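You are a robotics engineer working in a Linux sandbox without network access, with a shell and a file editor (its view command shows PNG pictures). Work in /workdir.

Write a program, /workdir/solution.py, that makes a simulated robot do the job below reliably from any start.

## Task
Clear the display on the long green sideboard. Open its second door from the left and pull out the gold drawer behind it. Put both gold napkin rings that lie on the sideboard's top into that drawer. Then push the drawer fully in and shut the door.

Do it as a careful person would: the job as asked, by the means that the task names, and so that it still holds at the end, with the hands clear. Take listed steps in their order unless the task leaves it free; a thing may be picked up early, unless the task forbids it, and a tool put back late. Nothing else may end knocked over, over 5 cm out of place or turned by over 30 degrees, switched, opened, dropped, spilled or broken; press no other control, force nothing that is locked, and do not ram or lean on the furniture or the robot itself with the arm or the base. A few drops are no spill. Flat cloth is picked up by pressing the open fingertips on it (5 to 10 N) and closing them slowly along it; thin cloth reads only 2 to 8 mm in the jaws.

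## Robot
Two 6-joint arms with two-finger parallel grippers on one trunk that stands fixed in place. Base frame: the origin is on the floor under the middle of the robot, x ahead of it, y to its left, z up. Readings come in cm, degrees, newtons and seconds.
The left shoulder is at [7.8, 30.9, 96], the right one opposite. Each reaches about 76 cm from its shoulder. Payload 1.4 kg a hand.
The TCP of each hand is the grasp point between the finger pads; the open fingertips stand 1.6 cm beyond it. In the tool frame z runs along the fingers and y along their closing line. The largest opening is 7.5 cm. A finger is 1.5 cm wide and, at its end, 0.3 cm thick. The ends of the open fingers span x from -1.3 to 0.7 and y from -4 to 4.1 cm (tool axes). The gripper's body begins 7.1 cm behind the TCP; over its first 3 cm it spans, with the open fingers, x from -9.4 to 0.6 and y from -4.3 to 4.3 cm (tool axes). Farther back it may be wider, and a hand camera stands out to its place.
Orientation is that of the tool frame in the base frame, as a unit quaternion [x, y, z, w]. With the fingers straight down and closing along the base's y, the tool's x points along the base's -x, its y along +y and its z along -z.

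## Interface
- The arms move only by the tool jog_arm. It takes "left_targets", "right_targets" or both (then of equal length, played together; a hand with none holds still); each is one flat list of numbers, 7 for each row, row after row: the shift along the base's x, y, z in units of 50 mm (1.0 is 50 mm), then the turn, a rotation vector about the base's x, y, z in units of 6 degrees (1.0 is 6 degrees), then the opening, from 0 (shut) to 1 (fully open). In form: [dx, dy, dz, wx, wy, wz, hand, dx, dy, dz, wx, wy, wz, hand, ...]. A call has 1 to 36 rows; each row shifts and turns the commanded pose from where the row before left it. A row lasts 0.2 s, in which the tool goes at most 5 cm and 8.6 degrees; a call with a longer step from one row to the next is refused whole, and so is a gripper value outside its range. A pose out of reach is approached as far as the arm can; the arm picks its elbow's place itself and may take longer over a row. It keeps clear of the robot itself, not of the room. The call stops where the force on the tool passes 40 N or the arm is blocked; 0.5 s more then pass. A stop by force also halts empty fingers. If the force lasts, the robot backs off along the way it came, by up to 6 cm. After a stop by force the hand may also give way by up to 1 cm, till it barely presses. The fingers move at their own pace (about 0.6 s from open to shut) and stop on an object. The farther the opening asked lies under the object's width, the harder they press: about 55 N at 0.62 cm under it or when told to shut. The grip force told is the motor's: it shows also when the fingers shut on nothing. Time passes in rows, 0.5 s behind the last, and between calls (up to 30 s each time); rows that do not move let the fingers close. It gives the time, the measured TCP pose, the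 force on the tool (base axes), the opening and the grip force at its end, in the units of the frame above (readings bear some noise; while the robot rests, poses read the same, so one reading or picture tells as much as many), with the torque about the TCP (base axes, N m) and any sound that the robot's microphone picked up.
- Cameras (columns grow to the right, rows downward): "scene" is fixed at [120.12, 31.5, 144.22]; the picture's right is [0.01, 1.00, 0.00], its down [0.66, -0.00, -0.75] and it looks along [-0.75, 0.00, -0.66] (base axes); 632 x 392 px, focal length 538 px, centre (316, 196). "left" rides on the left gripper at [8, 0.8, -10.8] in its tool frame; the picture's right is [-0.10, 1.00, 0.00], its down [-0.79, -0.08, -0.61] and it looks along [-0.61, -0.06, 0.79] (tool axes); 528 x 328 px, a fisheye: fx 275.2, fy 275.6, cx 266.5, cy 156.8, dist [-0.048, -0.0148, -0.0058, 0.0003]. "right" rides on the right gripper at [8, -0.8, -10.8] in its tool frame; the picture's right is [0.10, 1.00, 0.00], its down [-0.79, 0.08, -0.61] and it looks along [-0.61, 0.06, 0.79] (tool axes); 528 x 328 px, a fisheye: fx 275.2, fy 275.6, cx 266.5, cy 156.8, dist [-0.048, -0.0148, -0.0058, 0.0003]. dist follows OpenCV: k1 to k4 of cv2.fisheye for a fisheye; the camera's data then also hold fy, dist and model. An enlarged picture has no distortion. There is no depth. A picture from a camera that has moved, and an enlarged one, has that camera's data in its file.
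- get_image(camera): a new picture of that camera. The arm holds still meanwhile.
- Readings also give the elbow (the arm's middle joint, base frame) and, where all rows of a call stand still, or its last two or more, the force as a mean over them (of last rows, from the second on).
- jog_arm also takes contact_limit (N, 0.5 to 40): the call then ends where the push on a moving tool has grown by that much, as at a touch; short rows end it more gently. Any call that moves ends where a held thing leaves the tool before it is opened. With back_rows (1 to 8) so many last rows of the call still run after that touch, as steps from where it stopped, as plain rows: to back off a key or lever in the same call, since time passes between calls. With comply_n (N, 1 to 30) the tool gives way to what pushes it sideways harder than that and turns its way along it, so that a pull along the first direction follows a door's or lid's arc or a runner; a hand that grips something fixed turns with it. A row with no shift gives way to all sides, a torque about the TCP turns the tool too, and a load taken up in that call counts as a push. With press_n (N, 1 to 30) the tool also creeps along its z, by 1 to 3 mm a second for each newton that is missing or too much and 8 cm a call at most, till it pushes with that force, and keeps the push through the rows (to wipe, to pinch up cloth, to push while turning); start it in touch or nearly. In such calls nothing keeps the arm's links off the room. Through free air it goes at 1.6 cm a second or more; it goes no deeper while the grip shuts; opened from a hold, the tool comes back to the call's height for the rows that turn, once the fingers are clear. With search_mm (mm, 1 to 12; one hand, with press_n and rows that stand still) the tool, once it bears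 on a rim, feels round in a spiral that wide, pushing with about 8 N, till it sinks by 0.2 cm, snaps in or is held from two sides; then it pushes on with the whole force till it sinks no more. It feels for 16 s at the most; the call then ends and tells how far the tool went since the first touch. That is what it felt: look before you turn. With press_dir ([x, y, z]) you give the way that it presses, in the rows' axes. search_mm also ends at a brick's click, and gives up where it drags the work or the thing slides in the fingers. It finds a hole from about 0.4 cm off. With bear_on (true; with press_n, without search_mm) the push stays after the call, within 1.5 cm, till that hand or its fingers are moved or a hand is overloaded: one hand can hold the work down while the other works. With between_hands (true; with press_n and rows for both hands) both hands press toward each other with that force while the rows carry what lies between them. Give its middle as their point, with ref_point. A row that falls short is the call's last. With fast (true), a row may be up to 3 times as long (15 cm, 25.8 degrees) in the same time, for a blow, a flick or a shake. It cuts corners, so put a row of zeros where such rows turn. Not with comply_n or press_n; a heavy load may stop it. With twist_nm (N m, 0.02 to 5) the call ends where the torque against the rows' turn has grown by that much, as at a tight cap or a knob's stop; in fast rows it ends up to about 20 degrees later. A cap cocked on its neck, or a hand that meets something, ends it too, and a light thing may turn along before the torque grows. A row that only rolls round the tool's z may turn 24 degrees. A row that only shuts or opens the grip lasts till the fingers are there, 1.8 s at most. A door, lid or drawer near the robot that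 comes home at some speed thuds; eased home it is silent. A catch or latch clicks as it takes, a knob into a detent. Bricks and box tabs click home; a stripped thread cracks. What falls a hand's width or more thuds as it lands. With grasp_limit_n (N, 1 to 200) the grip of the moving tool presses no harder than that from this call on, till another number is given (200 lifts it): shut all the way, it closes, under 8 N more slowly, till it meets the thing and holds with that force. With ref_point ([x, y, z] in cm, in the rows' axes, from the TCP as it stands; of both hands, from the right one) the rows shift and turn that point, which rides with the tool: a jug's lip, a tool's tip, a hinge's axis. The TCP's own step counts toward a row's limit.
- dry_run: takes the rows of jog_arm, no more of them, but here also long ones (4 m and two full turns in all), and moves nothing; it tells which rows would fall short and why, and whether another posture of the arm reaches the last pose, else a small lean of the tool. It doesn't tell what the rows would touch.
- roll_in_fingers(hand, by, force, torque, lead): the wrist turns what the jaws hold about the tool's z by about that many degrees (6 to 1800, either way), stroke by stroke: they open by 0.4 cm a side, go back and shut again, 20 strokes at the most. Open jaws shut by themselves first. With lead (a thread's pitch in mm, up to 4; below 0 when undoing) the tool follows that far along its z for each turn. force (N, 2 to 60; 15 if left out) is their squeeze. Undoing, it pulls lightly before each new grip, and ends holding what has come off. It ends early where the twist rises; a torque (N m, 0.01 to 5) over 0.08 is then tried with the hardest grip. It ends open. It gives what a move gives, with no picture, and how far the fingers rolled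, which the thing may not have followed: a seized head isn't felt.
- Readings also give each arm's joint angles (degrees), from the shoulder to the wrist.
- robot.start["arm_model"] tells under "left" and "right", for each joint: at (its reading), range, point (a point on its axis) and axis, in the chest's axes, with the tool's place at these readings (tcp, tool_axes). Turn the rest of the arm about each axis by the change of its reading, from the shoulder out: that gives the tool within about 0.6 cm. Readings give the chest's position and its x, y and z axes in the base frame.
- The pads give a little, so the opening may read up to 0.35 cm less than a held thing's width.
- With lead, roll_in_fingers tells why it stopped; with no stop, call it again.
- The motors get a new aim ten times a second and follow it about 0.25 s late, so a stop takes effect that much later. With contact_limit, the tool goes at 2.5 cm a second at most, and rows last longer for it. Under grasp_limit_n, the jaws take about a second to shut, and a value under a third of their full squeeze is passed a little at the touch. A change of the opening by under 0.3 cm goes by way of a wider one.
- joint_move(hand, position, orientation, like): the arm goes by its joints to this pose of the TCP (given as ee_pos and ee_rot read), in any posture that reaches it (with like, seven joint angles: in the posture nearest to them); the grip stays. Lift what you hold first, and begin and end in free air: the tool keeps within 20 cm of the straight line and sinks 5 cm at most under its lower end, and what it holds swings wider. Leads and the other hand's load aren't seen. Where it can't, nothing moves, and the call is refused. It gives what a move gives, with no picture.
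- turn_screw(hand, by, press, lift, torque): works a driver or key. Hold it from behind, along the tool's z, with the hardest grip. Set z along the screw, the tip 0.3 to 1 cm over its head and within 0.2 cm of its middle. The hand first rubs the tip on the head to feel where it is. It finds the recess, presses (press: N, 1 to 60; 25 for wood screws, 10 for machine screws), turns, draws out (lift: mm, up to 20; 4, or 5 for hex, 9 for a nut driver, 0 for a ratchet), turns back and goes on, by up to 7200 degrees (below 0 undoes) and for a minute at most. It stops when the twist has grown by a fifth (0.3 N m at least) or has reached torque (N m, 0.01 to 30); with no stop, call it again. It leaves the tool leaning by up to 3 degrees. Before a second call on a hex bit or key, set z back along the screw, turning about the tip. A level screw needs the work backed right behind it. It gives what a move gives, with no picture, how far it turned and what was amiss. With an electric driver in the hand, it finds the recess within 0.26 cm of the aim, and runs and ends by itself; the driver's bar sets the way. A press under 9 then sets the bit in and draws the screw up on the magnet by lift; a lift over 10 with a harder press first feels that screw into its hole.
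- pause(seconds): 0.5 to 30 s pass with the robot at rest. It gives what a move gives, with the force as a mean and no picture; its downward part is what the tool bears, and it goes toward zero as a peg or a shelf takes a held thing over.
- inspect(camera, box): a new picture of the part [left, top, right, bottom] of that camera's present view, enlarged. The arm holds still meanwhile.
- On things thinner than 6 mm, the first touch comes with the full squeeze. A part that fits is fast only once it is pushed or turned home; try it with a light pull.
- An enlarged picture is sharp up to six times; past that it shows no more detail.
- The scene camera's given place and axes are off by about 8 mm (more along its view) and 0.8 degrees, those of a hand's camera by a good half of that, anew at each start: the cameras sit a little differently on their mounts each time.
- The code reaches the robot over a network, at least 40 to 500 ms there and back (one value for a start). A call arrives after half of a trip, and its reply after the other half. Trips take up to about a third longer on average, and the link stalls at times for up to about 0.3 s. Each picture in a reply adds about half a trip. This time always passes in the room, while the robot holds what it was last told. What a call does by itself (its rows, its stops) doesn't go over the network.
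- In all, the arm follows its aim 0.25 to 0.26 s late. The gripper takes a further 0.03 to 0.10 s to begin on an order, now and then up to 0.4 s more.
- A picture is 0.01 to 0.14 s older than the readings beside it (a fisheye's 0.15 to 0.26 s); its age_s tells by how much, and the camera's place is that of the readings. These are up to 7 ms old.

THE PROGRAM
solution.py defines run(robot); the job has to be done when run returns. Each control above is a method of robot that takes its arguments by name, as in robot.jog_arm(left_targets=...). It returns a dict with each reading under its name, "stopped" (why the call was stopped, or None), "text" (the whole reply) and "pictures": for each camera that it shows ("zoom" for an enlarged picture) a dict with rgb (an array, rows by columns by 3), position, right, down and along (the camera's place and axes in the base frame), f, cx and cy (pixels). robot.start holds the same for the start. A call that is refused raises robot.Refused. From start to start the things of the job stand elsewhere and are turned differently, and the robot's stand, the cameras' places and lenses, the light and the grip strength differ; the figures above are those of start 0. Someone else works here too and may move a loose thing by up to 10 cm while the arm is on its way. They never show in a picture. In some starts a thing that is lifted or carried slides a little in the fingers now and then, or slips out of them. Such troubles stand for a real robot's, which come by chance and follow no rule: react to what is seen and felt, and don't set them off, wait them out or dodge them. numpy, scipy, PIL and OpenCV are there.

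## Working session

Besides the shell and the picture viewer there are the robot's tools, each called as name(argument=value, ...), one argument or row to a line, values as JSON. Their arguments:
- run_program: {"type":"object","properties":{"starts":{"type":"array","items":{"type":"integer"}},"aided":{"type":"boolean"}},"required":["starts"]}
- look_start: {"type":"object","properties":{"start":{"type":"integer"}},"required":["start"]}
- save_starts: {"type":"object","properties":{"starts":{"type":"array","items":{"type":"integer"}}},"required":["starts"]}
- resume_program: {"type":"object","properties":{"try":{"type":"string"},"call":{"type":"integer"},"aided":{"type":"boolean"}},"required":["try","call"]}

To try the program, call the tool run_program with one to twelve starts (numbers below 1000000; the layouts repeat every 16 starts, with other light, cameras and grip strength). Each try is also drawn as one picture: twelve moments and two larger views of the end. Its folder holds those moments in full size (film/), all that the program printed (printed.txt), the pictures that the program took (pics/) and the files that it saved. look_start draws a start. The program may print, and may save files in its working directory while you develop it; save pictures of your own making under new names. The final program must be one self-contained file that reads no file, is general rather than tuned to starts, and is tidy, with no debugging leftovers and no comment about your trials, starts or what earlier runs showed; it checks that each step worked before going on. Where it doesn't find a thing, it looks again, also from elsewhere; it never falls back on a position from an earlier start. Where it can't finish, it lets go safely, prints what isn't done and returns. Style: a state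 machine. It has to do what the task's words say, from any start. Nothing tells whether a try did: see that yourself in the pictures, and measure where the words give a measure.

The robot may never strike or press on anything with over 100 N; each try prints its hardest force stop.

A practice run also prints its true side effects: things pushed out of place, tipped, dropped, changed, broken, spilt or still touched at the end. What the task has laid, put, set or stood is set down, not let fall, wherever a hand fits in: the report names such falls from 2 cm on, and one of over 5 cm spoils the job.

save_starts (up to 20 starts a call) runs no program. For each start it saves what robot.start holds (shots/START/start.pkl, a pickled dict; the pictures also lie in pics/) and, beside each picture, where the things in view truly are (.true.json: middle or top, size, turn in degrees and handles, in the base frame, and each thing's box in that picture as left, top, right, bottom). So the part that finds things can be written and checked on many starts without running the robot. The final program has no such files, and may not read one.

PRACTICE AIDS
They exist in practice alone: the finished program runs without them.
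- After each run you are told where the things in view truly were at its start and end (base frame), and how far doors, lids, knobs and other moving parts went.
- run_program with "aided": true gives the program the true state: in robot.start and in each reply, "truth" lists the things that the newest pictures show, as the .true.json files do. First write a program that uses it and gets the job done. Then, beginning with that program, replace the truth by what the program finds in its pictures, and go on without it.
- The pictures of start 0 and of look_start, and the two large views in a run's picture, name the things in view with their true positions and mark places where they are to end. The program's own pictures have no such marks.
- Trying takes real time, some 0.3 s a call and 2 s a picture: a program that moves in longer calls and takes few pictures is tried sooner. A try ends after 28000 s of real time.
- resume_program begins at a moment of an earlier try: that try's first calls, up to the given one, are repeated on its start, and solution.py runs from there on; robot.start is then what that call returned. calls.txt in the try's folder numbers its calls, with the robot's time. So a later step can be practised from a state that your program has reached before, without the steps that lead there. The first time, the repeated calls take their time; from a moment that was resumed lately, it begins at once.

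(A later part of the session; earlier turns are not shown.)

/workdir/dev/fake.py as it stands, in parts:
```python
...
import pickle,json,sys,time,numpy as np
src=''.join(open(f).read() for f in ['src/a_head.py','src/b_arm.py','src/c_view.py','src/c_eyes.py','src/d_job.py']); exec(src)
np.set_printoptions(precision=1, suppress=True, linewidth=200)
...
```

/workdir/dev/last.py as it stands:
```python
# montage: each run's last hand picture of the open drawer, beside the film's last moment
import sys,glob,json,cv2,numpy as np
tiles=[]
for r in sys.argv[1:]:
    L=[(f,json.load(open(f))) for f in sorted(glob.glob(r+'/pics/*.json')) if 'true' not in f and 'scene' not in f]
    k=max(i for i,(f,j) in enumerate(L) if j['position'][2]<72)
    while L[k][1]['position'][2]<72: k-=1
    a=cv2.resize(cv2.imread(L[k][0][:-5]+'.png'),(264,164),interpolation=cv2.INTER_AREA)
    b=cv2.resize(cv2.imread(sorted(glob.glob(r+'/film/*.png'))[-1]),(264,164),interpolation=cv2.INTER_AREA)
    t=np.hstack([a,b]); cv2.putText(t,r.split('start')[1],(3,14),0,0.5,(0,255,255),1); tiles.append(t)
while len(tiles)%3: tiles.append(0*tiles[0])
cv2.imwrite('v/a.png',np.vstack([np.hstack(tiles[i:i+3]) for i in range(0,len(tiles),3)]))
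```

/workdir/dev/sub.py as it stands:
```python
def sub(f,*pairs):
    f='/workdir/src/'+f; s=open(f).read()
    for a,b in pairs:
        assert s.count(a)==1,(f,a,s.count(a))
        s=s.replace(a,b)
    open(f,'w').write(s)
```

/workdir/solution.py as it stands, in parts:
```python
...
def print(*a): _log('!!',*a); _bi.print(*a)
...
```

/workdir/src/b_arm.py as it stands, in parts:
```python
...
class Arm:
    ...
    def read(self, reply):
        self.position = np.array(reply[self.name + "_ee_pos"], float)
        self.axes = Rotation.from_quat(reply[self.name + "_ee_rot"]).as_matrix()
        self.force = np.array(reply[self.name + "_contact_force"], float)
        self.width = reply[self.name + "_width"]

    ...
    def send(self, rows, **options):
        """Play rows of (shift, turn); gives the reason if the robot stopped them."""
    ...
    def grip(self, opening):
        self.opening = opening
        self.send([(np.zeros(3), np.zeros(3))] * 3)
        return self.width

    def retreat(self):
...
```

```bash
cd /workdir && sed -n '/#10[5-9] /,/#111 /p' runs/042_start696664/log.txt | cut -c1-130 | head -9; cat > /tmp/e.py <<'EOF'
exec(open('dev/sub.py').read())
sub('b_arm.py',
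('''        self.opening = opening
        self.send([(np.zeros(3), np.zeros(3))] * 3)
        return self.width
''','''        """Set the jaws and give their width. A stop halts them too, so they are then told again."""
        self.opening, still = opening, [(np.zeros(3), np.zeros(3))] * 3
        if self.send(still):
            self.send(still)
        return self.width
'''))
EOF
python3 /tmp/e.py; dev/mk.sh final && awk 'length>120{print FILENAME": "FNR}' solution.py; python3 dev/fake.py 0 7 10 | tr '\n' ' '; cp solution.py dev/final_4.py; rm -rf src_v6; cp -r src src_v6; python3 -c "
print([16*(44000+811*i)+k for i,k in enumerate([7,6,11,13,9,0,10,1,2,3,4,5])])
print([16*(54000+673*i)+k for i,k in enumerate([8,12,14,15,7,6,13,9,0,10,11,2])])"
```

```text
  #105 164s l n=3 [-5.3 15.5 79.4] lag [-0.  -0.2  0.2] F [-1. -4.  1.] w 4.61 t36 e77 
   end pick_ring cpu 2.0 door 91.9 drawer 24.6 true [88.7, 23.67]
== stow_ring #105
  #106 167s l n=4 [-5.4 14.9 82. ] lag [-0.1 -0.6 -1.4] F [ 2.  2. -4.] w 4.61 t35 e75 
  #107 173s l n=28 [ 23.7 -10.   68.2] lag [-0.6  0.  -0.1] F [-6. -4.  3.] w 4.61 t35 e68 
  #108 175s l n=6 [24.8 -9.5 67.1] lag [0.4 0.5 1.5] F [-4. -2.  9.] w 4.61 t37 e66 
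  #109 176s l n=3 [24.7 -9.5 66.4] lag [0. 0. 0.] F [-0.  0. -1.] w 6.21 t37 e66 ['stopped in row 1 (left hand): the force on the 
  #110 178s l n=7 [ 23.8 -10.2  76.3] lag [-0.6 -0.2 -1.1] F [-3. -2. -1.] w 6.21 t35 e69 
   end stow_ring cpu 0.8 door 91.9 drawer 24.6 true [88.7, 23.67]
start 0 The job is done. start 7 The job is done. start 10 The job is done. [704007, 716982, 729963, 742941, 755913, 768880, 781866, 794833, 807810, 820787, 833764, 846741]
[864008, 874780, 885550, 896319, 907079, 917846, 928621, 939385, 950144, 960922, 971691, 982450]
```

run_program(
  starts=[704007,716982,729963,742941,755913,768880,781866,794833,807810,820787,833764,846741],
)

```text
start 704007: the program ran to its end; ended at 268 s after 138 calls; force stops 0; side effects: none; picture: runs/043_start704007/film.png
truly, at the start (base frame, cm): second sideboard door middle [62.9, 17.2, 48.4], turned to 0.0 degrees (shut 0.0, open 100.0); napkin ring middle [61.4, 24.6, 77.2], turned -140.0 degrees; napkin ring middle [57.5, 40.5, 77.2], turned 6.0 degrees; left marble lamp middle [46.6, 68.2, 114.3], turned -45.0 degrees
truly, at the end (base frame, cm): second sideboard door middle [62.9, 17.2, 48.4], turned to 0.0 degrees (shut 0.0, open 100.0); left marble lamp middle [46.6, 68.2, 114.3], turned -45.0 degrees; left lamp price tag middle [50.7, 64.1, 111.6], turned to -0.0 degrees (shut -2.0, open 150.0)
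truly, parts that move: second sideboard door turns from 0 (shut) to 100 (open) degrees: 0 at the start, 0 to 91.6 on the way, 0 at the end; left lamp price tag turns from -2 (shut) to 150 (open) degrees: -0 at the start, -0 to -0 on the way, -0 at the end; first sideboard door turns from 0 (shut) to 108 (open) degrees: 0 at the start, 0 to 0 on the way, 0 at the end; coaster drawer slides from 0 (shut) to 280 (open) mm: 0 at the start, 0 to 229.5 on the way, -0 at the end; napkin drawer slides from 0 (shut) to 280 (open) mm: 0 at the start, 0 to 0 on the way, 0 at the end; third sideboard door turns from 0 (shut) to 100 (open) degrees: 0 at the start, 0 to 0 on the way, 0 at the end
The job is done.

start 716982: the program ran to its end; ended at 280 s after 140 calls; force stops 0; side effects: none; picture: runs/043_start716982/film.png
truly, at the start (base frame, cm): second sideboard door middle [62.9, 17.2, 48.4], turned to 0.0 degrees (shut 0.0, open 100.0); napkin ring middle [55.9, 28.4, 77.2], turned -112.0 degrees; napkin ring middle [52.0, 46.7, 77.2], turned -55.0 degrees; small marble obelisk middle [53.5, 55.4, 80.5], turned -45.0 degrees; left marble lamp middle [46.7, 68.2, 114.3], turned -45.0 degrees; left lamp price tag middle [50.7, 64.1, 111.6], turned to -0.0 degrees (shut -2.0, open 150.0)
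truly, at the end (base frame, cm): second sideboard door middle [62.9, 17.2, 48.4], turned to 0.0 degrees (shut 0.0, open 100.0); small marble obelisk middle [53.5, 55.4, 80.5], turned -45.0 degrees; left marble lamp middle [46.7, 68.2, 114.3], turned -45.0 degrees; left lamp price tag middle [50.7, 64.1, 111.6], turned to -0.0 degrees (shut -2.0, open 150.0)
truly, parts that move: second sideboard door turns from 0 (shut) to 100 (open) degrees: 0 at the start, 0 to 91 on the way, 0 at the end; left lamp price tag turns from -2 (shut) to 150 (open) degrees: -0 at the start, -0 to -0 on the way, -0 at the end; first sideboard door turns from 0 (shut) to 108 (open) degrees: 0 at the start, 0 to 0 on the way, 0 at the end; coaster drawer slides from 0 (shut) to 280 (open) mm: 0 at the start, 0 to 235 on the way, -0 at the end; napkin drawer slides from 0 (shut) to 280 (open) mm: 0 at the start, 0 to 0 on the way, 0 at the end; third sideboard door turns from 0 (shut) to 100 (open) degrees: 0 at the start, 0 to 0 on the way, 0 at the end
The job is done.

start 729963: the program ran to its end; ended at 315 s after 159 calls; force stops 0; side effects: none; picture: runs/043_start729963/film.png
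truly, at the start (base frame, cm): second sideboard door middle [59.4, 27.8, 48.4], turned to 0.0 degrees (shut 0.0, open 100.0); napkin ring middle [72.3, 27.9, 77.2], turned 138.0 degrees; napkin ring middle [61.0, 41.9, 77.2], turned 31.0 degrees; small marble obelisk middle [62.1, 53.9, 80.5], turned -45.0 degrees
truly, at the end (base frame, cm): second sideboard door middle [59.4, 27.8, 48.4], turned to 0.0 degrees (shut 0.0, open 100.0)
truly, parts that move: second sideboard door turns from 0 (shut) to 100 (open) degrees: 0 at the start, 0 to 89.5 on the way, 0 at the end; first sideboard door turns from 0 (shut) to 108 (open) degrees: 0 at the start, 0 to 0 on the way, 0 at the end; napkin drawer slides from 0 (shut) to 280 (open) mm: 0 at the start, 0 to 0 on the way, 0 at the end; coaster drawer slides from 0 (shut) to 280 (open) mm: 0 at the start, 0 to 237.4 on the way, -0 at the end; left lamp price tag turns from -2 (shut) to 150 (open) degrees: -0 at the start, -0 to -0 on the way, -0 at the end
stow_ring: the left arm was stopped (stopped in row 2 (left hand): the held thing left the tool; the commanded pose is now the measured one)
The job is done.

start 742941: the program ran to its end; ended at 307 s after 142 calls; force stops 0; side effects: none; picture: runs/043_start742941/film.png
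truly, at the start (base frame, cm): second sideboard door middle [62.9, 17.2, 48.4], turned to 0.0 degrees (shut 0.0, open 100.0); napkin ring middle [71.3, 26.0, 77.2], turned 42.0 degrees; napkin ring middle [70.6, 16.8, 77.2], turned -65.0 degrees; small marble obelisk middle [66.7, 42.2, 80.5], turned -45.0 degrees
truly, at the end (base frame, cm): second sideboard door middle [62.9, 17.2, 48.4], turned to 0.0 degrees (shut 0.0, open 100.0); left marble lamp middle [46.6, 68.2, 114.3], turned -45.0 degrees; left lamp price tag middle [50.7, 64.1, 111.6], turned to -0.0 degrees (shut -2.0, open 150.0)
truly, parts that move: second sideboard door turns from 0 (shut) to 100 (open) degrees: 0 at the start, 0 to 90.5 on the way, 0 at the end; left lamp price tag turns from -2 (shut) to 150 (open) degrees: -0 at the start, -0 to -0 on the way, -0 at the end; first sideboard door turns from 0 (shut) to 108 (open) degrees: 0 at the start, 0 to 0 on the way, 0 at the end; coaster drawer slides from 0 (shut) to 280 (open) mm: 0 at the start, 0 to 234 on the way, -0 at the end; napkin drawer slides from 0 (shut) to 280 (open) mm: 0 at the start, 0 to 0 on the way, 0 at the end
The job is done.

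start 755913: the program ran to its end; ended at 307 s after 148 calls; force stops 0; side effects: none; picture: runs/043_start755913/film.png
truly, at the start (base frame, cm): second sideboard door middle [52.3, 46.7, 48.4], turned to 0.0 degrees (shut 0.0, open 100.0); napkin ring middle [35.1, 61.0, 77.2], turned 141.0 degrees; napkin ring middle [26.6, 64.3, 77.2], turned 42.0 degrees; small marble obelisk middle [17.2, 67.0, 80.5], turned 0.0 degrees; tall glass vase middle [55.1, 74.3, 97.1], turned 0.0 degrees; left marble lamp middle [4.8, 71.2, 114.3], turned 0.0 degrees
truly, at the end (base frame, cm): second sideboard door middle [52.3, 46.6, 48.4], turned to 0.0 degrees (shut 0.0, open 100.0); small marble obelisk middle [17.2, 67.0, 80.5], turned 0.0 degrees; left marble lamp middle [4.8, 71.2, 114.3], turned 0.0 degrees; left lamp price tag middle [10.5, 71.2, 111.6], turned to -0.0 degrees (shut -2.0, open 150.0)
truly, parts that move: second sideboard door turns from 0 (shut) to 100 (open) degrees: 0 at the start, 0 to 86.7 on the way, 0 at the end; first sideboard door turns from 0 (shut) to 108 (open) degrees: 0 at the start, 0 to 0 on the way, 0 at the end; left lamp price tag turns from -2 (shut) to 150 (open) degrees: -0 at the start, -0 to -0 on the way, -0 at the end; coaster drawer slides from 0 (shut) to 280 (open) mm: 0 at the start, 0 to 237.5 on the way, 0.5 at the end; napkin drawer slides from 0 (shut) to 280 (open) mm: 0 at the start, 0 to 0 on the way, 0 at the end
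The job is done.

start 768880: the program ran to its end; ended at 274 s after 141 calls; force stops 0; side effects: none; picture: runs/043_start768880/film.png
truly, at the start (base frame, cm): second sideboard door middle [57.3, 61.7, 48.4], turned to 0.0 degrees (shut 0.0, open 100.0); napkin ring middle [34.4, 69.8, 77.2], turned -10.0 degrees; napkin ring middle [27.8, 76.1, 77.2], turned 69.0 degrees
truly, at the end (base frame, cm): second sideboard door middle [57.3, 61.6, 48.4], turned to 0.0 degrees (shut 0.0, open 100.0)
truly, parts that move: second sideboard door turns from 0 (shut) to 100 (open) degrees: 0 at the start, 0 to 82.2 on the way, 0 at the end; first sideboard door turns from 0 (shut) to 108 (open) degrees: 0 at the start, 0 to 0 on the way, 0 at the end; coaster drawer slides from 0 (shut) to 280 (open) mm: 0 at the start, 0 to 184 on the way, -0 at the end; napkin drawer slides from 0 (shut) to 280 (open) mm: 0 at the start, 0 to 0 on the way, 0 at the end; left lamp price tag turns from -2 (shut) to 150 (open) degrees: -0 at the start, -0 to -0 on the way, -0 at the end
The job is done.

start 781866: the program ran to its end; ended at 286 s after 146 calls; force stops 0; side effects: none; picture: runs/043_start781866/film.png
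truly, at the start (base frame, cm): second sideboard door middle [66.7, -2.3, 48.4], turned to 0.0 degrees (shut 0.0, open 100.0); napkin ring middle [73.6, 2.0, 77.2], turned 128.0 degrees; napkin ring middle [78.8, 27.2, 77.2], turned -45.0 degrees
truly, at the end (base frame, cm): second sideboard door middle [66.6, -2.3, 48.4], turned to 0.0 degrees (shut 0.0, open 100.0)
truly, parts that move: second sideboard door turns from 0 (shut) to 100 (open) degrees: 0 at the start, 0 to 89.3 on the way, 0 at the end; first sideboard door turns from 0 (shut) to 108 (open) degrees: 0 at the start, 0 to 0 on the way, 0 at the end; coaster drawer slides from 0 (shut) to 280 (open) mm: 0 at the start, 0 to 229.7 on the way, -0 at the end; napkin drawer slides from 0 (shut) to 280 (open) mm: 0 at the start, 0 to 0 on the way, 0 at the end; left lamp price tag turns from -2 (shut) to 150 (open) degrees: -0 at the start, -0 to -0 on the way, -0 at the end; third sideboard door turns from 0 (shut) to 100 (open) degrees: 0 at the start, 0 to 0 on the way, 0 at the end
The job is done.

start 794833: the program ran to its end; ended at 255 s after 139 calls; force stops 0; side effects: none; picture: runs/043_start794833/film.png
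truly, at the start (base frame, cm): second sideboard door middle [62.9, 31.3, 48.4], turned to 0.0 degrees (shut 0.0, open 100.0); napkin ring middle [67.1, 40.8, 77.2], turned -19.0 degrees; napkin ring middle [55.8, 57.9, 77.2], turned -105.0 degrees; small marble obelisk middle [51.9, 71.1, 80.5], turned -45.0 degrees; left marble lamp middle [46.7, 82.3, 114.3], turned -45.0 degrees; left lamp price tag middle [50.7, 78.3, 111.6], turned to -0.0 degrees (shut -2.0, open 150.0)
truly, at the end (base frame, cm): second sideboard door middle [62.9, 31.3, 48.4], turned to 0.0 degrees (shut 0.0, open 100.0)
truly, parts that move: second sideboard door turns from 0 (shut) to 100 (open) degrees: 0 at the start, 0 to 89.5 on the way, 0 at the end; left lamp price tag turns from -2 (shut) to 150 (open) degrees: -0 at the start, -0 to -0 on the way, -0 at the end; first sideboard door turns from 0 (shut) to 108 (open) degrees: 0 at the start, 0 to 0 on the way, 0 at the end; coaster drawer slides from 0 (shut) to 280 (open) mm: 0 at the start, 0 to 238.1 on the way, -0 at the end; napkin drawer slides from 0 (shut) to 280 (open) mm: 0 at the start, 0 to 0 on the way, 0 at the end
The job is done.

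start 807810: the program ran to its end; ended at 294 s after 153 calls; force stops 0; side effects: none; picture: runs/043_start807810/film.png
truly, at the start (base frame, cm): second sideboard door middle [55.8, 10.2, 48.4], turned to 0.0 degrees (shut 0.0, open 100.0); napkin ring middle [55.2, 29.1, 77.2], turned 59.0 degrees; napkin ring middle [37.4, 38.0, 77.2], turned -140.0 degrees; small marble obelisk middle [51.8, 42.9, 80.5], turned -45.0 degrees; left lamp price tag middle [43.6, 57.1, 111.6], turned to -0.0 degrees (shut -2.0, open 150.0)
truly, at the end (base frame, cm): second sideboard door middle [55.8, 10.2, 48.4], turned to 0.0 degrees (shut 0.0, open 100.0); left marble lamp middle [39.6, 61.1, 114.3], turned -45.0 degrees; left lamp price tag middle [43.6, 57.1, 111.6], turned to -0.0 degrees (shut -2.0, open 150.0); small marble obelisk middle [51.8, 42.9, 80.5], turned -45.0 degrees
truly, parts that move: second sideboard door turns from 0 (shut) to 100 (open) degrees: 0 at the start, 0 to 85.9 on the way, 0 at the end; left lamp price tag turns from -2 (shut) to 150 (open) degrees: -0 at the start, -0 to -0 on the way, -0 at the end; first sideboard door turns from 0 (shut) to 108 (open) degrees: 0 at the start, 0 to 0 on the way, 0 at the end; coaster drawer slides from 0 (shut) to 280 (open) mm: 0 at the start, 0 to 251.1 on the way, -0 at the end; napkin drawer slides from 0 (shut) to 280 (open) mm: 0 at the start, 0 to 0 on the way, 0 at the end; left marble lamp knob turns from 0 (shut) to 90 (open) degrees: 90 at the start, 90 to 90 on the way, 90 at the end
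The job is done.

start 820787: the program ran to its end; ended at 319 s after 144 calls; force stops 0; side effects: none; picture: runs/043_start820787/film.png
truly, at the start (base frame, cm): second sideboard door middle [55.8, 3.1, 48.4], turned to 0.0 degrees (shut 0.0, open 100.0); napkin ring middle [60.4, 14.4, 77.2], turned -127.0 degrees; napkin ring middle [50.3, 17.2, 77.2], turned -36.0 degrees; small marble obelisk middle [58.7, 36.2, 80.5], turned -45.0 degrees; left marble lamp middle [39.6, 54.0, 114.3], turned -45.0 degrees; left lamp price tag middle [43.6, 50.0, 111.6], turned to -0.0 degrees (shut -2.0, open 150.0)
truly, at the end (base frame, cm): second sideboard door middle [55.8, 3.1, 48.4], turned to 0.0 degrees (shut 0.0, open 100.0); left marble lamp middle [39.6, 54.0, 114.3], turned -45.0 degrees; left lamp price tag middle [43.6, 50.0, 111.6], turned to -0.0 degrees (shut -2.0, open 150.0); small marble obelisk middle [58.7, 36.2, 80.5], turned -45.0 degrees
truly, parts that move: second sideboard door turns from 0 (shut) to 100 (open) degrees: 0 at the start, 0 to 87.8 on the way, 0 at the end; left lamp price tag turns from -2 (shut) to 150 (open) degrees: -0 at the start, -0 to -0 on the way, -0 at the end; first sideboard door turns from 0 (shut) to 108 (open) degrees: 0 at the start, 0 to 0 on the way, 0 at the end; coaster drawer slides from 0 (shut) to 280 (open) mm: 0 at the start, 0 to 243 on the way, -0 at the end; napkin drawer slides from 0 (shut) to 280 (open) mm: 0 at the start, 0 to 0 on the way, 0 at the end
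The job is done.

start 833764: the program ran to its end; ended at 280 s after 152 calls; force stops 0; side effects: none; picture: runs/043_start833764/film.png
truly, at the start (base frame, cm): second sideboard door middle [55.8, 3.1, 48.4], turned to 0.0 degrees (shut 0.0, open 100.0); napkin ring middle [63.0, 12.3, 77.2], turned 92.0 degrees; napkin ring middle [41.5, 21.3, 77.2], turned 48.0 degrees; small marble obelisk middle [58.3, 35.7, 80.5], turned -45.0 degrees; left marble lamp middle [39.6, 54.0, 114.3], turned -45.0 degrees
truly, at the end (base frame, cm): second sideboard door middle [55.8, 3.1, 48.4], turned to 0.0 degrees (shut 0.0, open 100.0); left marble lamp middle [39.6, 54.0, 114.3], turned -45.0 degrees; left lamp price tag middle [43.6, 50.0, 111.6], turned to -0.0 degrees (shut -2.0, open 150.0); small marble obelisk middle [58.3, 35.7, 80.5], turned -45.0 degrees
truly, parts that move: second sideboard door turns from 0 (shut) to 100 (open) degrees: 0 at the start, 0 to 86.5 on the way, 0 at the end; left lamp price tag turns from -2 (shut) to 150 (open) degrees: -0 at the start, -0 to -0 on the way, -0 at the end; first sideboard door turns from 0 (shut) to 108 (open) degrees: 0 at the start, 0 to 0 on the way, 0 at the end; coaster drawer slides from 0 (shut) to 280 (open) mm: 0 at the start, 0 to 242.5 on the way, -0 at the end; napkin drawer slides from 0 (shut) to 280 (open) mm: 0 at the start, 0 to 0 on the way, 0 at the end
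pick_ring: the ring is not seen where it lay
The job is done.

start 846741: the program ran to its end; ended at 255 s after 139 calls; force stops 0; side effects: none; picture: runs/043_start846741/film.png
truly, at the start (base frame, cm): second sideboard door middle [62.9, 31.3, 48.4], turned to 0.0 degrees (shut 0.0, open 100.0); napkin ring middle [61.0, 51.6, 77.2], turned -98.0 degrees; napkin ring middle [54.7, 58.9, 77.2], turned 11.0 degrees
truly, at the end (base frame, cm): second sideboard door middle [62.9, 31.3, 48.4], turned to 0.0 degrees (shut 0.0, open 100.0)
truly, parts that move: second sideboard door turns from 0 (shut) to 100 (open) degrees: 0 at the start, 0 to 89.8 on the way, 0 at the end; first sideboard door turns from 0 (shut) to 108 (open) degrees: 0 at the start, 0 to 0 on the way, 0 at the end; napkin drawer slides from 0 (shut) to 280 (open) mm: 0 at the start, 0 to 0 on the way, 0 at the end; coaster drawer slides from 0 (shut) to 280 (open) mm: 0 at the start, 0 to 238.1 on the way, -0 at the end; left lamp price tag turns from -2 (shut) to 150 (open) degrees: -0 at the start, -0 to -0 on the way, -0 at the end; third sideboard door turns from 0 (shut) to 100 (open) degrees: 0 at the start, 0 to 0 on the way, 0 at the end
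The job is done.
```

```bash
cd /workdir && python3 dev/last.py runs/043_*
```

```text
(no output)
```

View /workdir/v/a.png

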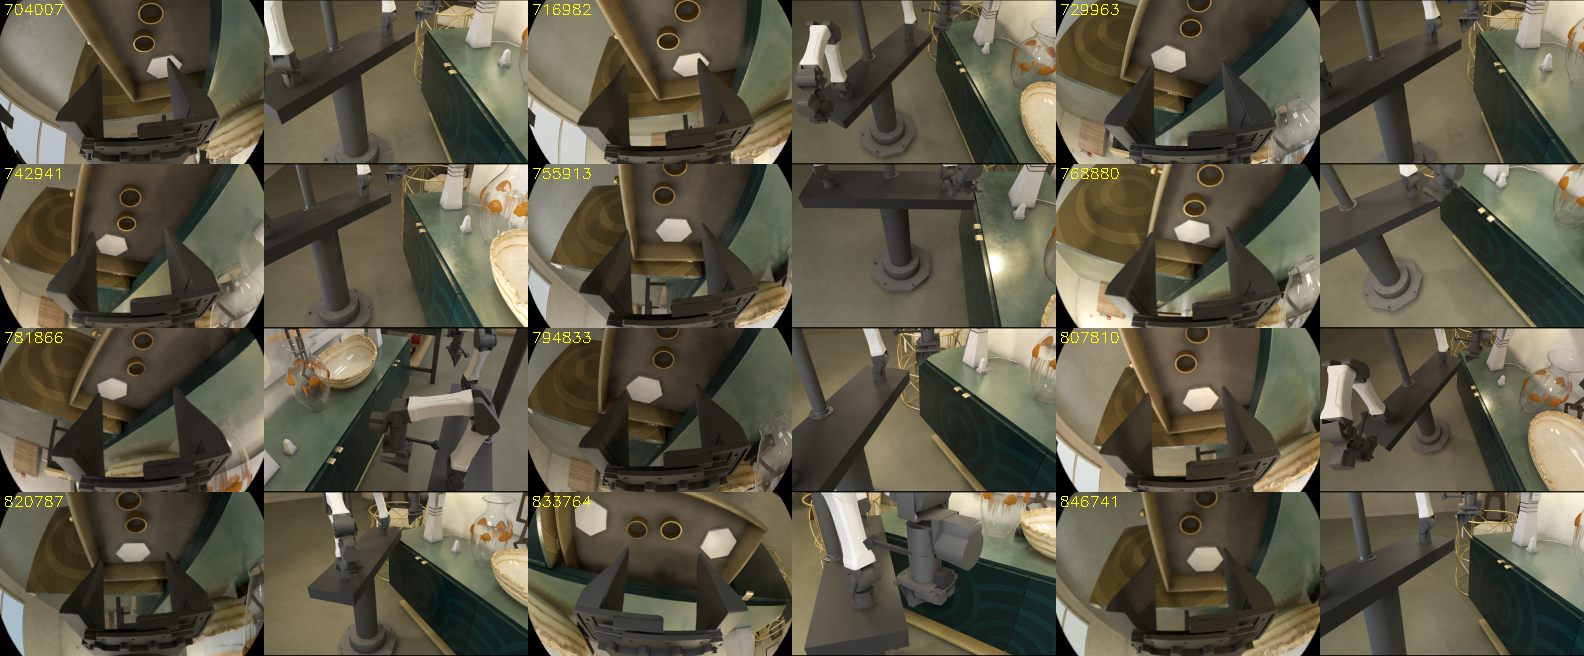

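```bash
cd /workdir && cmp solution.py dev/final_4.py && echo same && wc solution.py && ls runs | tail -15
```

```text
same
 1614  9894 83094 solution.py
042_start617881
042_start637581
042_start696664
043_start704007
043_start716982
043_start729963
043_start742941
043_start755913
043_start768880
043_start781866
043_start794833
043_start807810
043_start820787
043_start833764
043_start846741
```

```bash
cd /workdir && sed -n 1,420p solution.py
```

```text
"""Put the two napkin rings into the drawer behind the sideboard's second door, and shut both.

Lengths are in cm and angles in degrees. The sideboard's frame (u, n, z) has its origin on the
floor under the second door's pull, u along the front toward that door's hinge and n into the
sideboard. The frame, the door's angle, the knob and the loose things are found in pictures.
Given here are the build of the robot and of the sideboard, and the zones on its top that are
kept clear for the lamp, the vase and the bowl.
"""
from collections import Counter, namedtuple
from contextlib import contextmanager, suppress

import cv2
import numpy as np
from scipy import ndimage
from scipy.spatial.transform import Rotation

UP = np.array([0.0, 0.0, 1.0])

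# The sideboard, in its own frame.
TOP_Z, TOP_EDGE_N = 76.0, 3.1
DOOR_TOP_Z, DOOR_FRONT_N, DOOR_BACK_N, DOOR_END_U = 73.9, 1.25, 3.05, -3.55
HINGE = np.array([46.8, 2.0, 0.0])
PULL, PULL_WIDTH, PULL_SPACING = np.array([0.0, 1.3, 74.0]), 3.5, 7.6
KNOB, KNOB_RADIUS = np.array([20.65, 5.1, 66.8]), 0.9
DRAWER_U, DRAWER_FRONT_N, DRAWER_FLOOR_Z, DRAWER_RIM_Z = (-1.9, 43.3), 6.55, 64.0, 70.1
RING_RADIUS, RING_HEIGHT, RING_COUNT = 2.2, 2.5, 2

# The arms. Joints: heading, shoulder, elbow (0 is straight), wrist pitch, wrist bend, roll.
SHOULDER_Z, SHOULDER_OUT, UPPER_ARM, FOREARM, WRIST_LINK = 96.0, 2.0, 26.4, 25.23, 7.39
ELBOW_OFFSET = 13.77
WRIST_TO_TCP = np.array([4.4, 0.0, 16.64])
JOINT_LOW = np.array([-148.0, -88.0, 0.0, -88.0, -88.0, -118.0])
JOINT_HIGH = np.array([148.0, 116.0, 161.0, 88.0, 88.0, 118.0])
FULL_OPENING, RING_OPENING = 7.5, 6.8

# In the tool frame: the hand's camera, a line of sight past the fingers, and a finger's outline as
# that camera sees it (y from the pad outward).
CAMERA, CLEAR_SIGHT = np.array([8.0, 0.0, -10.8]), np.array([-0.31, 0.0, 0.95])
FINGER_OUTLINE = np.array([(-3.13, 0.0, -2.03), (-0.94, 0.0, 1.16), (0.43, 0.0, 1.66),
                           (0.85, 0.13, 1.22), (0.85, 0.7, -1.66), (0.85, 2.13, -5.03)])

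Ring = namedtuple("Ring", "centre axis")
Grasp = namedtuple("Grasp", "cost ring arm axes sight short")


class Trouble(Exception):
    """A step did not work out; the state machine decides whether to try it again."""


# ---------------------------------------------------------------- geometry

def unit(v):
    return v / np.linalg.norm(v, axis=-1, keepdims=True)


def dot(a, b):
    return (a * b).sum(-1)


def vectors(*parts):
    return np.stack(np.broadcast_arrays(*parts), -1).astype(float)


def heading(yaw):
    return vectors(np.cos(np.radians(yaw)), np.sin(np.radians(yaw)), 0.0)


def turned(v, yaw):
    """The vector v turned about the vertical."""
    v = np.asarray(v, float)
    return v[..., :1] * heading(yaw) + v[..., 1:2] * heading(np.add(yaw, 90.0)) + v[..., 2:] * UP


def aim(yaw, tilt):
    """Tool axes with level jaws and the fingers leaning from straight down toward yaw."""
    tilt = np.radians(tilt)
    x = turned(vectors(-np.cos(tilt), 0.0, -np.sin(tilt)), yaw)
    z = turned(vectors(np.sin(tilt), 0.0, -np.cos(tilt)), yaw)
    return np.stack([x, np.cross(z, x), z], -1)


def grid(*axes):
    """Every combination of the given values, as one flat array for each axis."""
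    return [a.ravel().astype(float) for a in np.meshgrid(*axes, indexing="ij")]


@contextmanager
def supposing(thing, **values):
    """Give some attributes other values while a move is planned."""
    before = {name: getattr(thing, name) for name in values}
    vars(thing).update(values)
    try:
        yield
    finally:
        vars(thing).update(before)


def turn_between(start, end):
    return np.degrees(Rotation.from_matrix(end @ start.T).as_rotvec())


def half_height(axis):
    """How far a ring with this axis reaches below its centre."""
    rise = np.minimum(np.abs(axis[..., 2]), 1.0)
    return RING_HEIGHT / 2 * rise + RING_RADIUS * np.sqrt(1 - rise ** 2)


def gap_between(a, b):
    return np.linalg.norm((a - b)[..., :2], axis=-1)


def apart(rings, others):
    """Those of the rings that are none of the others."""
    return [ring for ring in rings if all(gap_between(ring.centre, other.centre) > 4.0 for other in others)]


class Room:
    """What is known of the furniture and the things on it."""

    def __init__(self):
        self.origin, self.yaw = None, 0.0
        self.door, self.drawer = 0.0, 0.0
        self.knob = KNOB.copy()
        self.rings, self.stowed = [], []             # still to be picked up; set down in the drawer
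        self.ornaments, self.coasters = [], []       # all of them in the base frame

    def point(self, local):
        return self.origin + turned(local, self.yaw)

    def local(self, point):
        return turned(point - self.origin, -self.yaw)

    def shift(self, by):
        """Put right a first estimate of the origin, and of what was seen along with it."""
        self.origin = self.origin + by
        self.rings = [Ring(centre + by, axis) for centre, axis in self.rings]
        self.ornaments = [centre + by for centre in self.ornaments]

    def on_door(self, local, angle):
        """Where a point of the shut door goes when the door stands at this angle."""
        return self.point(HINGE + turned(np.asarray(local, float) - HINGE, angle))

    def knob_at(self, drawn):
        return self.point(self.knob - vectors(0.0, drawn, 0.0))

    def drawer_middle(self):
        return self.point([np.mean(DRAWER_U), (DRAWER_FRONT_N - self.drawer + TOP_EDGE_N) / 2, DRAWER_FLOOR_Z + 1])

    def floor_under(self, point):
        return TOP_Z if point[2] > DRAWER_RIM_Z + 2 and self.local(point)[1] > TOP_EDGE_N - 1 else DRAWER_FLOOR_Z

    def lies_on(self, floor, ring):
        return self.floor_under(ring.centre) == floor and abs(ring.centre[2] - half_height(ring.axis) - floor) < 3.5

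    def on_floor(self, ring):
        """The ring at the height at which it must truly lie."""
        return Ring(np.r_[ring.centre[:2], self.floor_under(ring.centre) + half_height(ring.axis)], ring.axis)

    def in_sight(self, eye, point):
        """Whether nothing but loose things stands between the eye and the point."""
        far = np.linalg.norm(eye - point, axis=-1, keepdims=True)
        steps = np.minimum(np.r_[np.arange(1.5, 22.0, 0.7), np.arange(22.0, 80.0, 3.0)], far)
        line = point[..., None, :] + steps[..., None] * unit(eye - point)[..., None, :]
        fixed = [s for s in self.solids() if s[0] not in ("ring", "coaster", "ornament", "knob", "pull")]
        return distances(line, fixed).min((-1, -2)) > 0

    def solids(self):
        """Upright rounded boxes: (name, x, y, yaw, half sizes in x and y, rounding, bottom, top)."""
        found = [("robot", 6, 0, 0, 12, 42, 0, 78, 86), ("robot", -1, 0, 0, 0, 0, 3.5, 86, 200),
                 ("robot", 6, 0, 0, 0, 0, 8, 0, 78)]
        if self.origin is None:
            return found

        def box(name, u, n, z, rounding=0.0, angle=0.0):
            x, y, _ = self.on_door([np.mean(u), np.mean(n), 0.0], angle)
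            found.append((name, x, y, self.yaw + angle, np.ptp(u) / 2, np.ptp(n) / 2, rounding, *z))

        front, face = (DOOR_FRONT_N, DOOR_BACK_N), DRAWER_FRONT_N - self.drawer
        walls = (DRAWER_FLOOR_Z - 0.6, DRAWER_RIM_Z)
        box("top", (-56, 152), (TOP_EDGE_N, 50), (72, TOP_Z))
        box("carcass", (-56, 152), (DRAWER_FRONT_N + 1, 50), (0, 72))
        box("other doors", (-56, DOOR_END_U), front, (22, DOOR_TOP_Z))
        box("other doors", (48, 152), front, (22, DOOR_TOP_Z))
        box("other pull", -PULL_SPACING + np.array([-0.5, 0.5]) * PULL_WIDTH, (-0.5, 2), (73.3, 74.1))
        box("door", (DOOR_END_U, 47.8), front, (22, DOOR_TOP_Z), angle=self.door)
        box("pull", np.array([-0.5, 0.5]) * PULL_WIDTH, (-0.5, 2), (73.3, 74.1), angle=self.door)
        box("drawer", DRAWER_U, (face, face + 1), walls)
        box("drawer", (DRAWER_U[0], DRAWER_U[0] + 1), (face, 9), walls)
        box("drawer", (DRAWER_U[1] - 1, DRAWER_U[1]), (face, 9), walls)
        box("drawer floor", DRAWER_U, (face, 9), (walls[0], DRAWER_FLOOR_Z))
        box("knob", [self.knob[0]], (face - 1, face), self.knob[2] + np.array([-1, 1]), KNOB_RADIUS)
        box("lamp", (-32, -19), (20.5, 33), (TOP_Z, 160))
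        box("lamp", [-25.5], [27], (121, 160), 21)
        box("vase", [25], [30], (TOP_Z, 120), 12.5)
        box("bowl", (50, 85), [27], (TOP_Z + 6, 90), 17)
        box("bowl", (54, 81), [27], (TOP_Z, 90), 14)
        for (x, y, z), axis in self.rings + self.stowed:
            found.append(("ring", x, y, 0, 0, 0, RING_RADIUS, z - half_height(axis), z + half_height(axis)))
        for x, y, _ in self.coasters:
            found.append(("coaster", x, y, 0, 0, 0, 4.8, DRAWER_FLOOR_Z, DRAWER_FLOOR_Z + 0.8))
        for x, y, _ in self.ornaments:
            found.append(("ornament", x, y, self.yaw, 2.3, 2.3, 0.3, TOP_Z, TOP_Z + 2.5))
            found.append(("ornament", x, y, 0, 0, 0, 2.3, TOP_Z, TOP_Z + 9))
        return found


def distances(points, solids):
    """The signed distance from each point to each solid."""
    x, y, yaw, half_x, half_y, rounding, bottom, top = np.array([s[1:] for s in solids], np.float32).T
    points = points.astype(np.float32)
    dx, dy, z = points[..., :1] - x, points[..., 1:2] - y, points[..., 2:]
    cos, sin = np.cos(np.radians(yaw)), np.sin(np.radians(yaw))

    def combine(a, b):
        outside = np.sqrt(np.maximum(a, 0) ** 2 + np.maximum(b, 0) ** 2)
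        return outside + np.minimum(np.maximum(a, b), 0)

    level = combine(np.abs(dx * cos + dy * sin) - half_x, np.abs(dy * cos - dx * sin) - half_y)
    return combine(level - rounding, np.maximum(bottom - z, z - top))


def finger_spheres(opening, spacing=1.18):
    """Spheres (x, y, z, radius) in the tool frame that fill both fingers."""
    z = np.arange(1.3, -7.0, -spacing)
    radius = np.interp(z, [-7.0, 1.3], [1.4, 0.3])
    back = np.interp(z, [-7.0, -5.6, -4.2, 1.3], [-9.4, -7.6, -5.6, -1.3])
    return np.concatenate([vectors(x, side * (opening / 2 + radius), z, radius)
                           for side in (-1, 1) for x in (0.7 - radius, back + radius)])


def hand_spheres(opening, side):
    body = [(x, y, -8.8, 2.0) for x in (-1.4, -7.4) for y in (-2.6, 2.6)]
    motors = [(-4.4, 0.0, -12.0, 3.2), (-4.4, 0.0, -16.6, 3.5)]
    camera = [(8.8, 0.8 * side, -11.8, 1.8), (5.6, 0.8 * side, -12.0, 0.9), (2.4, 0.8 * side, -12.0, 0.9)]
    return np.concatenate([finger_spheres(opening), body, motors, camera])


# ---------------------------------------------------------------- arms

class Arm:
    """One arm: its kinematics, the planning of its moves and the calls that carry them out."""

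    def __init__(self, robot, room, name):
        self.robot, self.room, self.name = robot, room, name
        self.side = 1 if name == "left" else -1
        self.foot = np.array([6.0, 30.0 * self.side, SHOULDER_Z])
        self.home = np.array([10.0 if self.side > 0 else -55.0, -10.0, 102.0, 72.0, 0.0, 0.0])
        self.other, self.parked = None, False
        self.clicked = False                         # whether a catch was heard since the last travel
        self.random = np.random.default_rng(0)
        self.read(robot.start)
        self.opening = self.width
        self.forget_command()

    # kinematics

    def solve(self, position, axes):
        """Joint angles for tool poses; the elbow's is negative where a pose is out of reach."""
        wrist = position - axes @ WRIST_TO_TCP - self.foot
        yaw = np.degrees(np.arctan2(wrist[..., 1], wrist[..., 0]))
        out, across = heading(yaw), heading(yaw + 90)
        x, z = axes[..., 0], axes[..., 2]
        bend = np.clip(dot(z, across), -0.9999, 0.9999)
        link = unit(z - bend[..., None] * across + 1e-9)
        level_x = np.cross(across, link)
        roll = np.degrees(np.arctan2(dot(x, np.cross(z, level_x)), dot(x, level_x)))
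        joint = wrist - WRIST_LINK * link
        reach, rise = dot(joint, out) - SHOULDER_OUT, joint[..., 2]
        cos = (reach ** 2 + rise ** 2 - UPPER_ARM ** 2 - FOREARM ** 2) / (2 * UPPER_ARM * FOREARM)
        elbow = np.arccos(np.clip(cos, -1, 1))
        shoulder = np.degrees(np.arctan2(reach, rise) - np.arctan2(
            FOREARM * np.sin(elbow), UPPER_ARM + FOREARM * np.cos(elbow)))
        elbow = np.degrees(elbow) - 100 * np.maximum(cos - 1, 0)
        pitch = np.degrees(np.arctan2(dot(link, out), link[..., 2])) % 360
        return vectors(yaw, shoulder, elbow, pitch - shoulder - elbow - ELBOW_OFFSET,
                       np.degrees(np.arcsin(bend)), roll)

    def place(self, joints):
        """The tool's position and axes, and spheres that fill the arm's links."""
        yaw, shoulder, elbow, pitch, bend, roll = np.moveaxis(joints, -1, 0)
        out, across = heading(yaw), heading(yaw + 90)

        def mix(a, b, angle):
            angle = np.radians(angle)[..., None]
            return a * np.cos(angle) + b * np.sin(angle)

        start = self.foot + SHOULDER_OUT * out
        middle = start + UPPER_ARM * mix(UP, out, shoulder)
        end = middle + FOREARM * mix(UP, out, shoulder + elbow)
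        link = mix(UP, out, shoulder + elbow + pitch + ELBOW_OFFSET)
        wrist, level_x, z = end + WRIST_LINK * link, np.cross(across, link), mix(link, across, bend)
        x = mix(level_x, np.cross(z, level_x), roll)
        axes = np.stack([x, np.cross(z, x), z], -1)
        links = [start + (middle - start) * t for t in (0.5, 0.75, 1.0)]
        links += [middle + (end - middle) * t for t in (0.25, 0.5, 0.75, 1.0)] + [wrist - 4 * level_x]
        return wrist + axes @ WRIST_TO_TCP, axes, np.stack(links, -2)

    def spheres(self, joints, opening):
        position, axes, links = self.place(joints)
        hand = hand_spheres(opening, self.side)
        centres = position[..., None, :] + hand[:, :3] @ np.swapaxes(axes, -1, -2)
        return np.concatenate([centres, links], -2), np.r_[hand[:, 3], np.full(links.shape[-2], 3.8)]

    @property
    def joints(self):
        return self.solve(self.position, self.axes)

    def bearing(self, point):
        offset = point - self.foot
        return np.degrees(np.arctan2(offset[..., 1], offset[..., 0]))

    def within_reach(self, positions, axes):
        """The positions, drawn toward the shoulder where they would stretch the elbow nearly straight."""
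        for _ in range(40):
            stretched = self.solve(positions, axes)[:, 2:3] < 14
            if not stretched.any():
                break
            positions = positions - 0.1 * stretched * unit(positions - self.foot)
        return positions

    # planning

    def clearance(self, joints, opening, other_joints, touch=()):
        """The least gap to anything; the fingers' front half may meet what touch names."""
        centres, radii = self.spheres(joints, opening)
        others = zip(*(part[-13:] for part in self.other.spheres(other_joints, 0.0)))
        solids = self.room.solids() + [("arm", x, y, 0, 0, 0, r + 2, z - r - 2, z + r + 2)
                                       for (x, y, z), r in others]
        gaps = distances(centres, solids) - radii[:, None].astype(np.float32)
        front = np.flatnonzero(finger_spheres(opening)[:, 2] > -3.5)
        for k, solid in enumerate(solids):
            if solid[0] in touch:
                gaps[..., front, k] = np.inf
        return gaps.min((-1, -2))

    def strain(self, position, axes, opening, touch=()):
        """A cost for each pose that grows near joint limits and obstacles; inf if it is unusable."""
        joints = self.solve(position, axes)
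        margin = np.minimum(joints - JOINT_LOW, JOINT_HIGH - joints)
        usable = (margin > [3, 3, 8, 3, 8, 3]).all(-1)
        cost = np.full(usable.shape, np.inf)
        if usable.any():
            gap = self.clearance(joints[usable], opening, self.other.home, touch)
            limits = (np.maximum([15, 15, 35, 15, 30, 15] - margin[usable], 0) ** 2).sum(-1) / 150
            cost[usable] = np.where(gap > 0.2, limits + np.maximum(3.0 - gap, 0) ** 2, np.inf)
        return cost

    def route(self, goal, opening):
        """A smooth way through free air to these joint angles, as tool poses."""
        start = self.joints
        t = (1 - np.cos(np.linspace(0, np.pi, 41))) / 2
        line = start + t[:, None] * (goal - start)
        waves = np.sin(np.pi * t[:, None] * [1, 2, 3])
        ends = self.clearance(line[[0, -1]], opening, self.other.joints)
        wanted = np.minimum(5.0, np.minimum(ends[0] + 25 * t, ends[1] + 25 * (1 - t)))

        def judge(bows):
            ways = line + waves @ bows
            gaps = self.clearance(ways, opening, self.other.joints)
            strides = np.linalg.norm(np.diff(self.place(ways)[0], axis=1), axis=-1)
            between = (gaps[:, 1:] + gaps[:, :-1] - strides) / 2       # the least that lies between two poses
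            gaps[:, 1:] = np.minimum(gaps[:, 1:], between + 1.5)
            beyond = np.maximum(np.maximum(JOINT_LOW + 5 - ways, ways - JOINT_HIGH + 5), 0)
            length = np.linalg.norm(np.diff(ways, axis=1) * [1, 1, 1, 0.5, 0.5, 0.3], axis=-1).sum(1)
            lack = np.maximum(wanted - gaps, 0)
            return length + 6 * (lack ** 2).sum(1) + 3 * beyond.sum((1, 2)), lack.max(1), gaps.min(1)

        bow = np.zeros((3, 6))
        _, lack, gap = (value[0] for value in judge(bow[None]))
        for spread in np.geomspace(28, 5, 12) if lack > 0.5 else ():
            shrink, scatter = self.random.random((2, 40, 1, 1))
            changes = self.random.normal(size=(40, 3, 6)) * spread * scatter * [[1.0], [0.5], [0.3]]
            bows = bow * (1 - 0.4 * shrink) + changes
            bows[0] = bow
            cost, lacks, gaps = judge(bows)
            bow, lack, gap = (value[cost.argmin()] for value in (bows, lacks, gaps))
        if gap < min(1.0, ends.min() - 0.5):
            raise Trouble(f"the {self.name} arm has no free way")
        return self.place(line + waves @ bow)[:2]

    # moving

    def read(self, reply):
        self.position = np.array(reply[self.name + "_ee_pos"], float)
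        self.axes = Rotation.from_quat(reply[self.name + "_ee_rot"]).as_matrix()
        self.force = np.array(reply[self.name + "_contact_force"], float)
        self.width = reply[self.name + "_width"]

    def forget_command(self):
        self.command, self.command_axes = self.position.copy(), self.axes.copy()
        self.trim = np.zeros(3)

    def send(self, rows, **options):
        """Play rows of (shift, turn); gives the reason if the robot stopped them."""
        for first in range(0, len(rows), 36):
            part = rows[first:first + 36]
            flat = [float(v) for shift, turn in part
                    for v in (*shift / 5, *turn / 6, min(self.opening / FULL_OPENING, 1.0))]
            try:
                reply = self.robot.jog_arm(**{self.name + "_targets": flat}, **options)
            except self.robot.Refused as refusal:
                raise Trouble(f"a move was refused ({refusal})")
            self.read(reply)
            self.other.read(reply)
            self.clicked |= "click" in reply["text"]
            for shift, turn in part:
                self.command = self.command + shift
                self.command_axes = Rotation.from_rotvec(np.radians(turn)).as_matrix() @ self.command_axes
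            astray = np.linalg.norm(self.position - self.command) > 5
            if reply["stopped"] or astray or "now the measured" in reply["text"] or "out of reach" in reply["text"]:
                self.forget_command()
                return reply["stopped"] or "fell short"
        return None

    def follow(self, positions, axes, speed=12.0, **options):
        """Take the tool through these poses at so many cm a second."""
        positions = np.vstack([self.command, np.reshape(positions, (-1, 3)) + self.trim])
        turns = Rotation.from_matrix(np.concatenate(
            [self.command_axes[None], np.broadcast_to(axes, (len(positions) - 1, 3, 3))]))
        swings = (turns[1:] * turns[:-1].inv()).as_rotvec()
```

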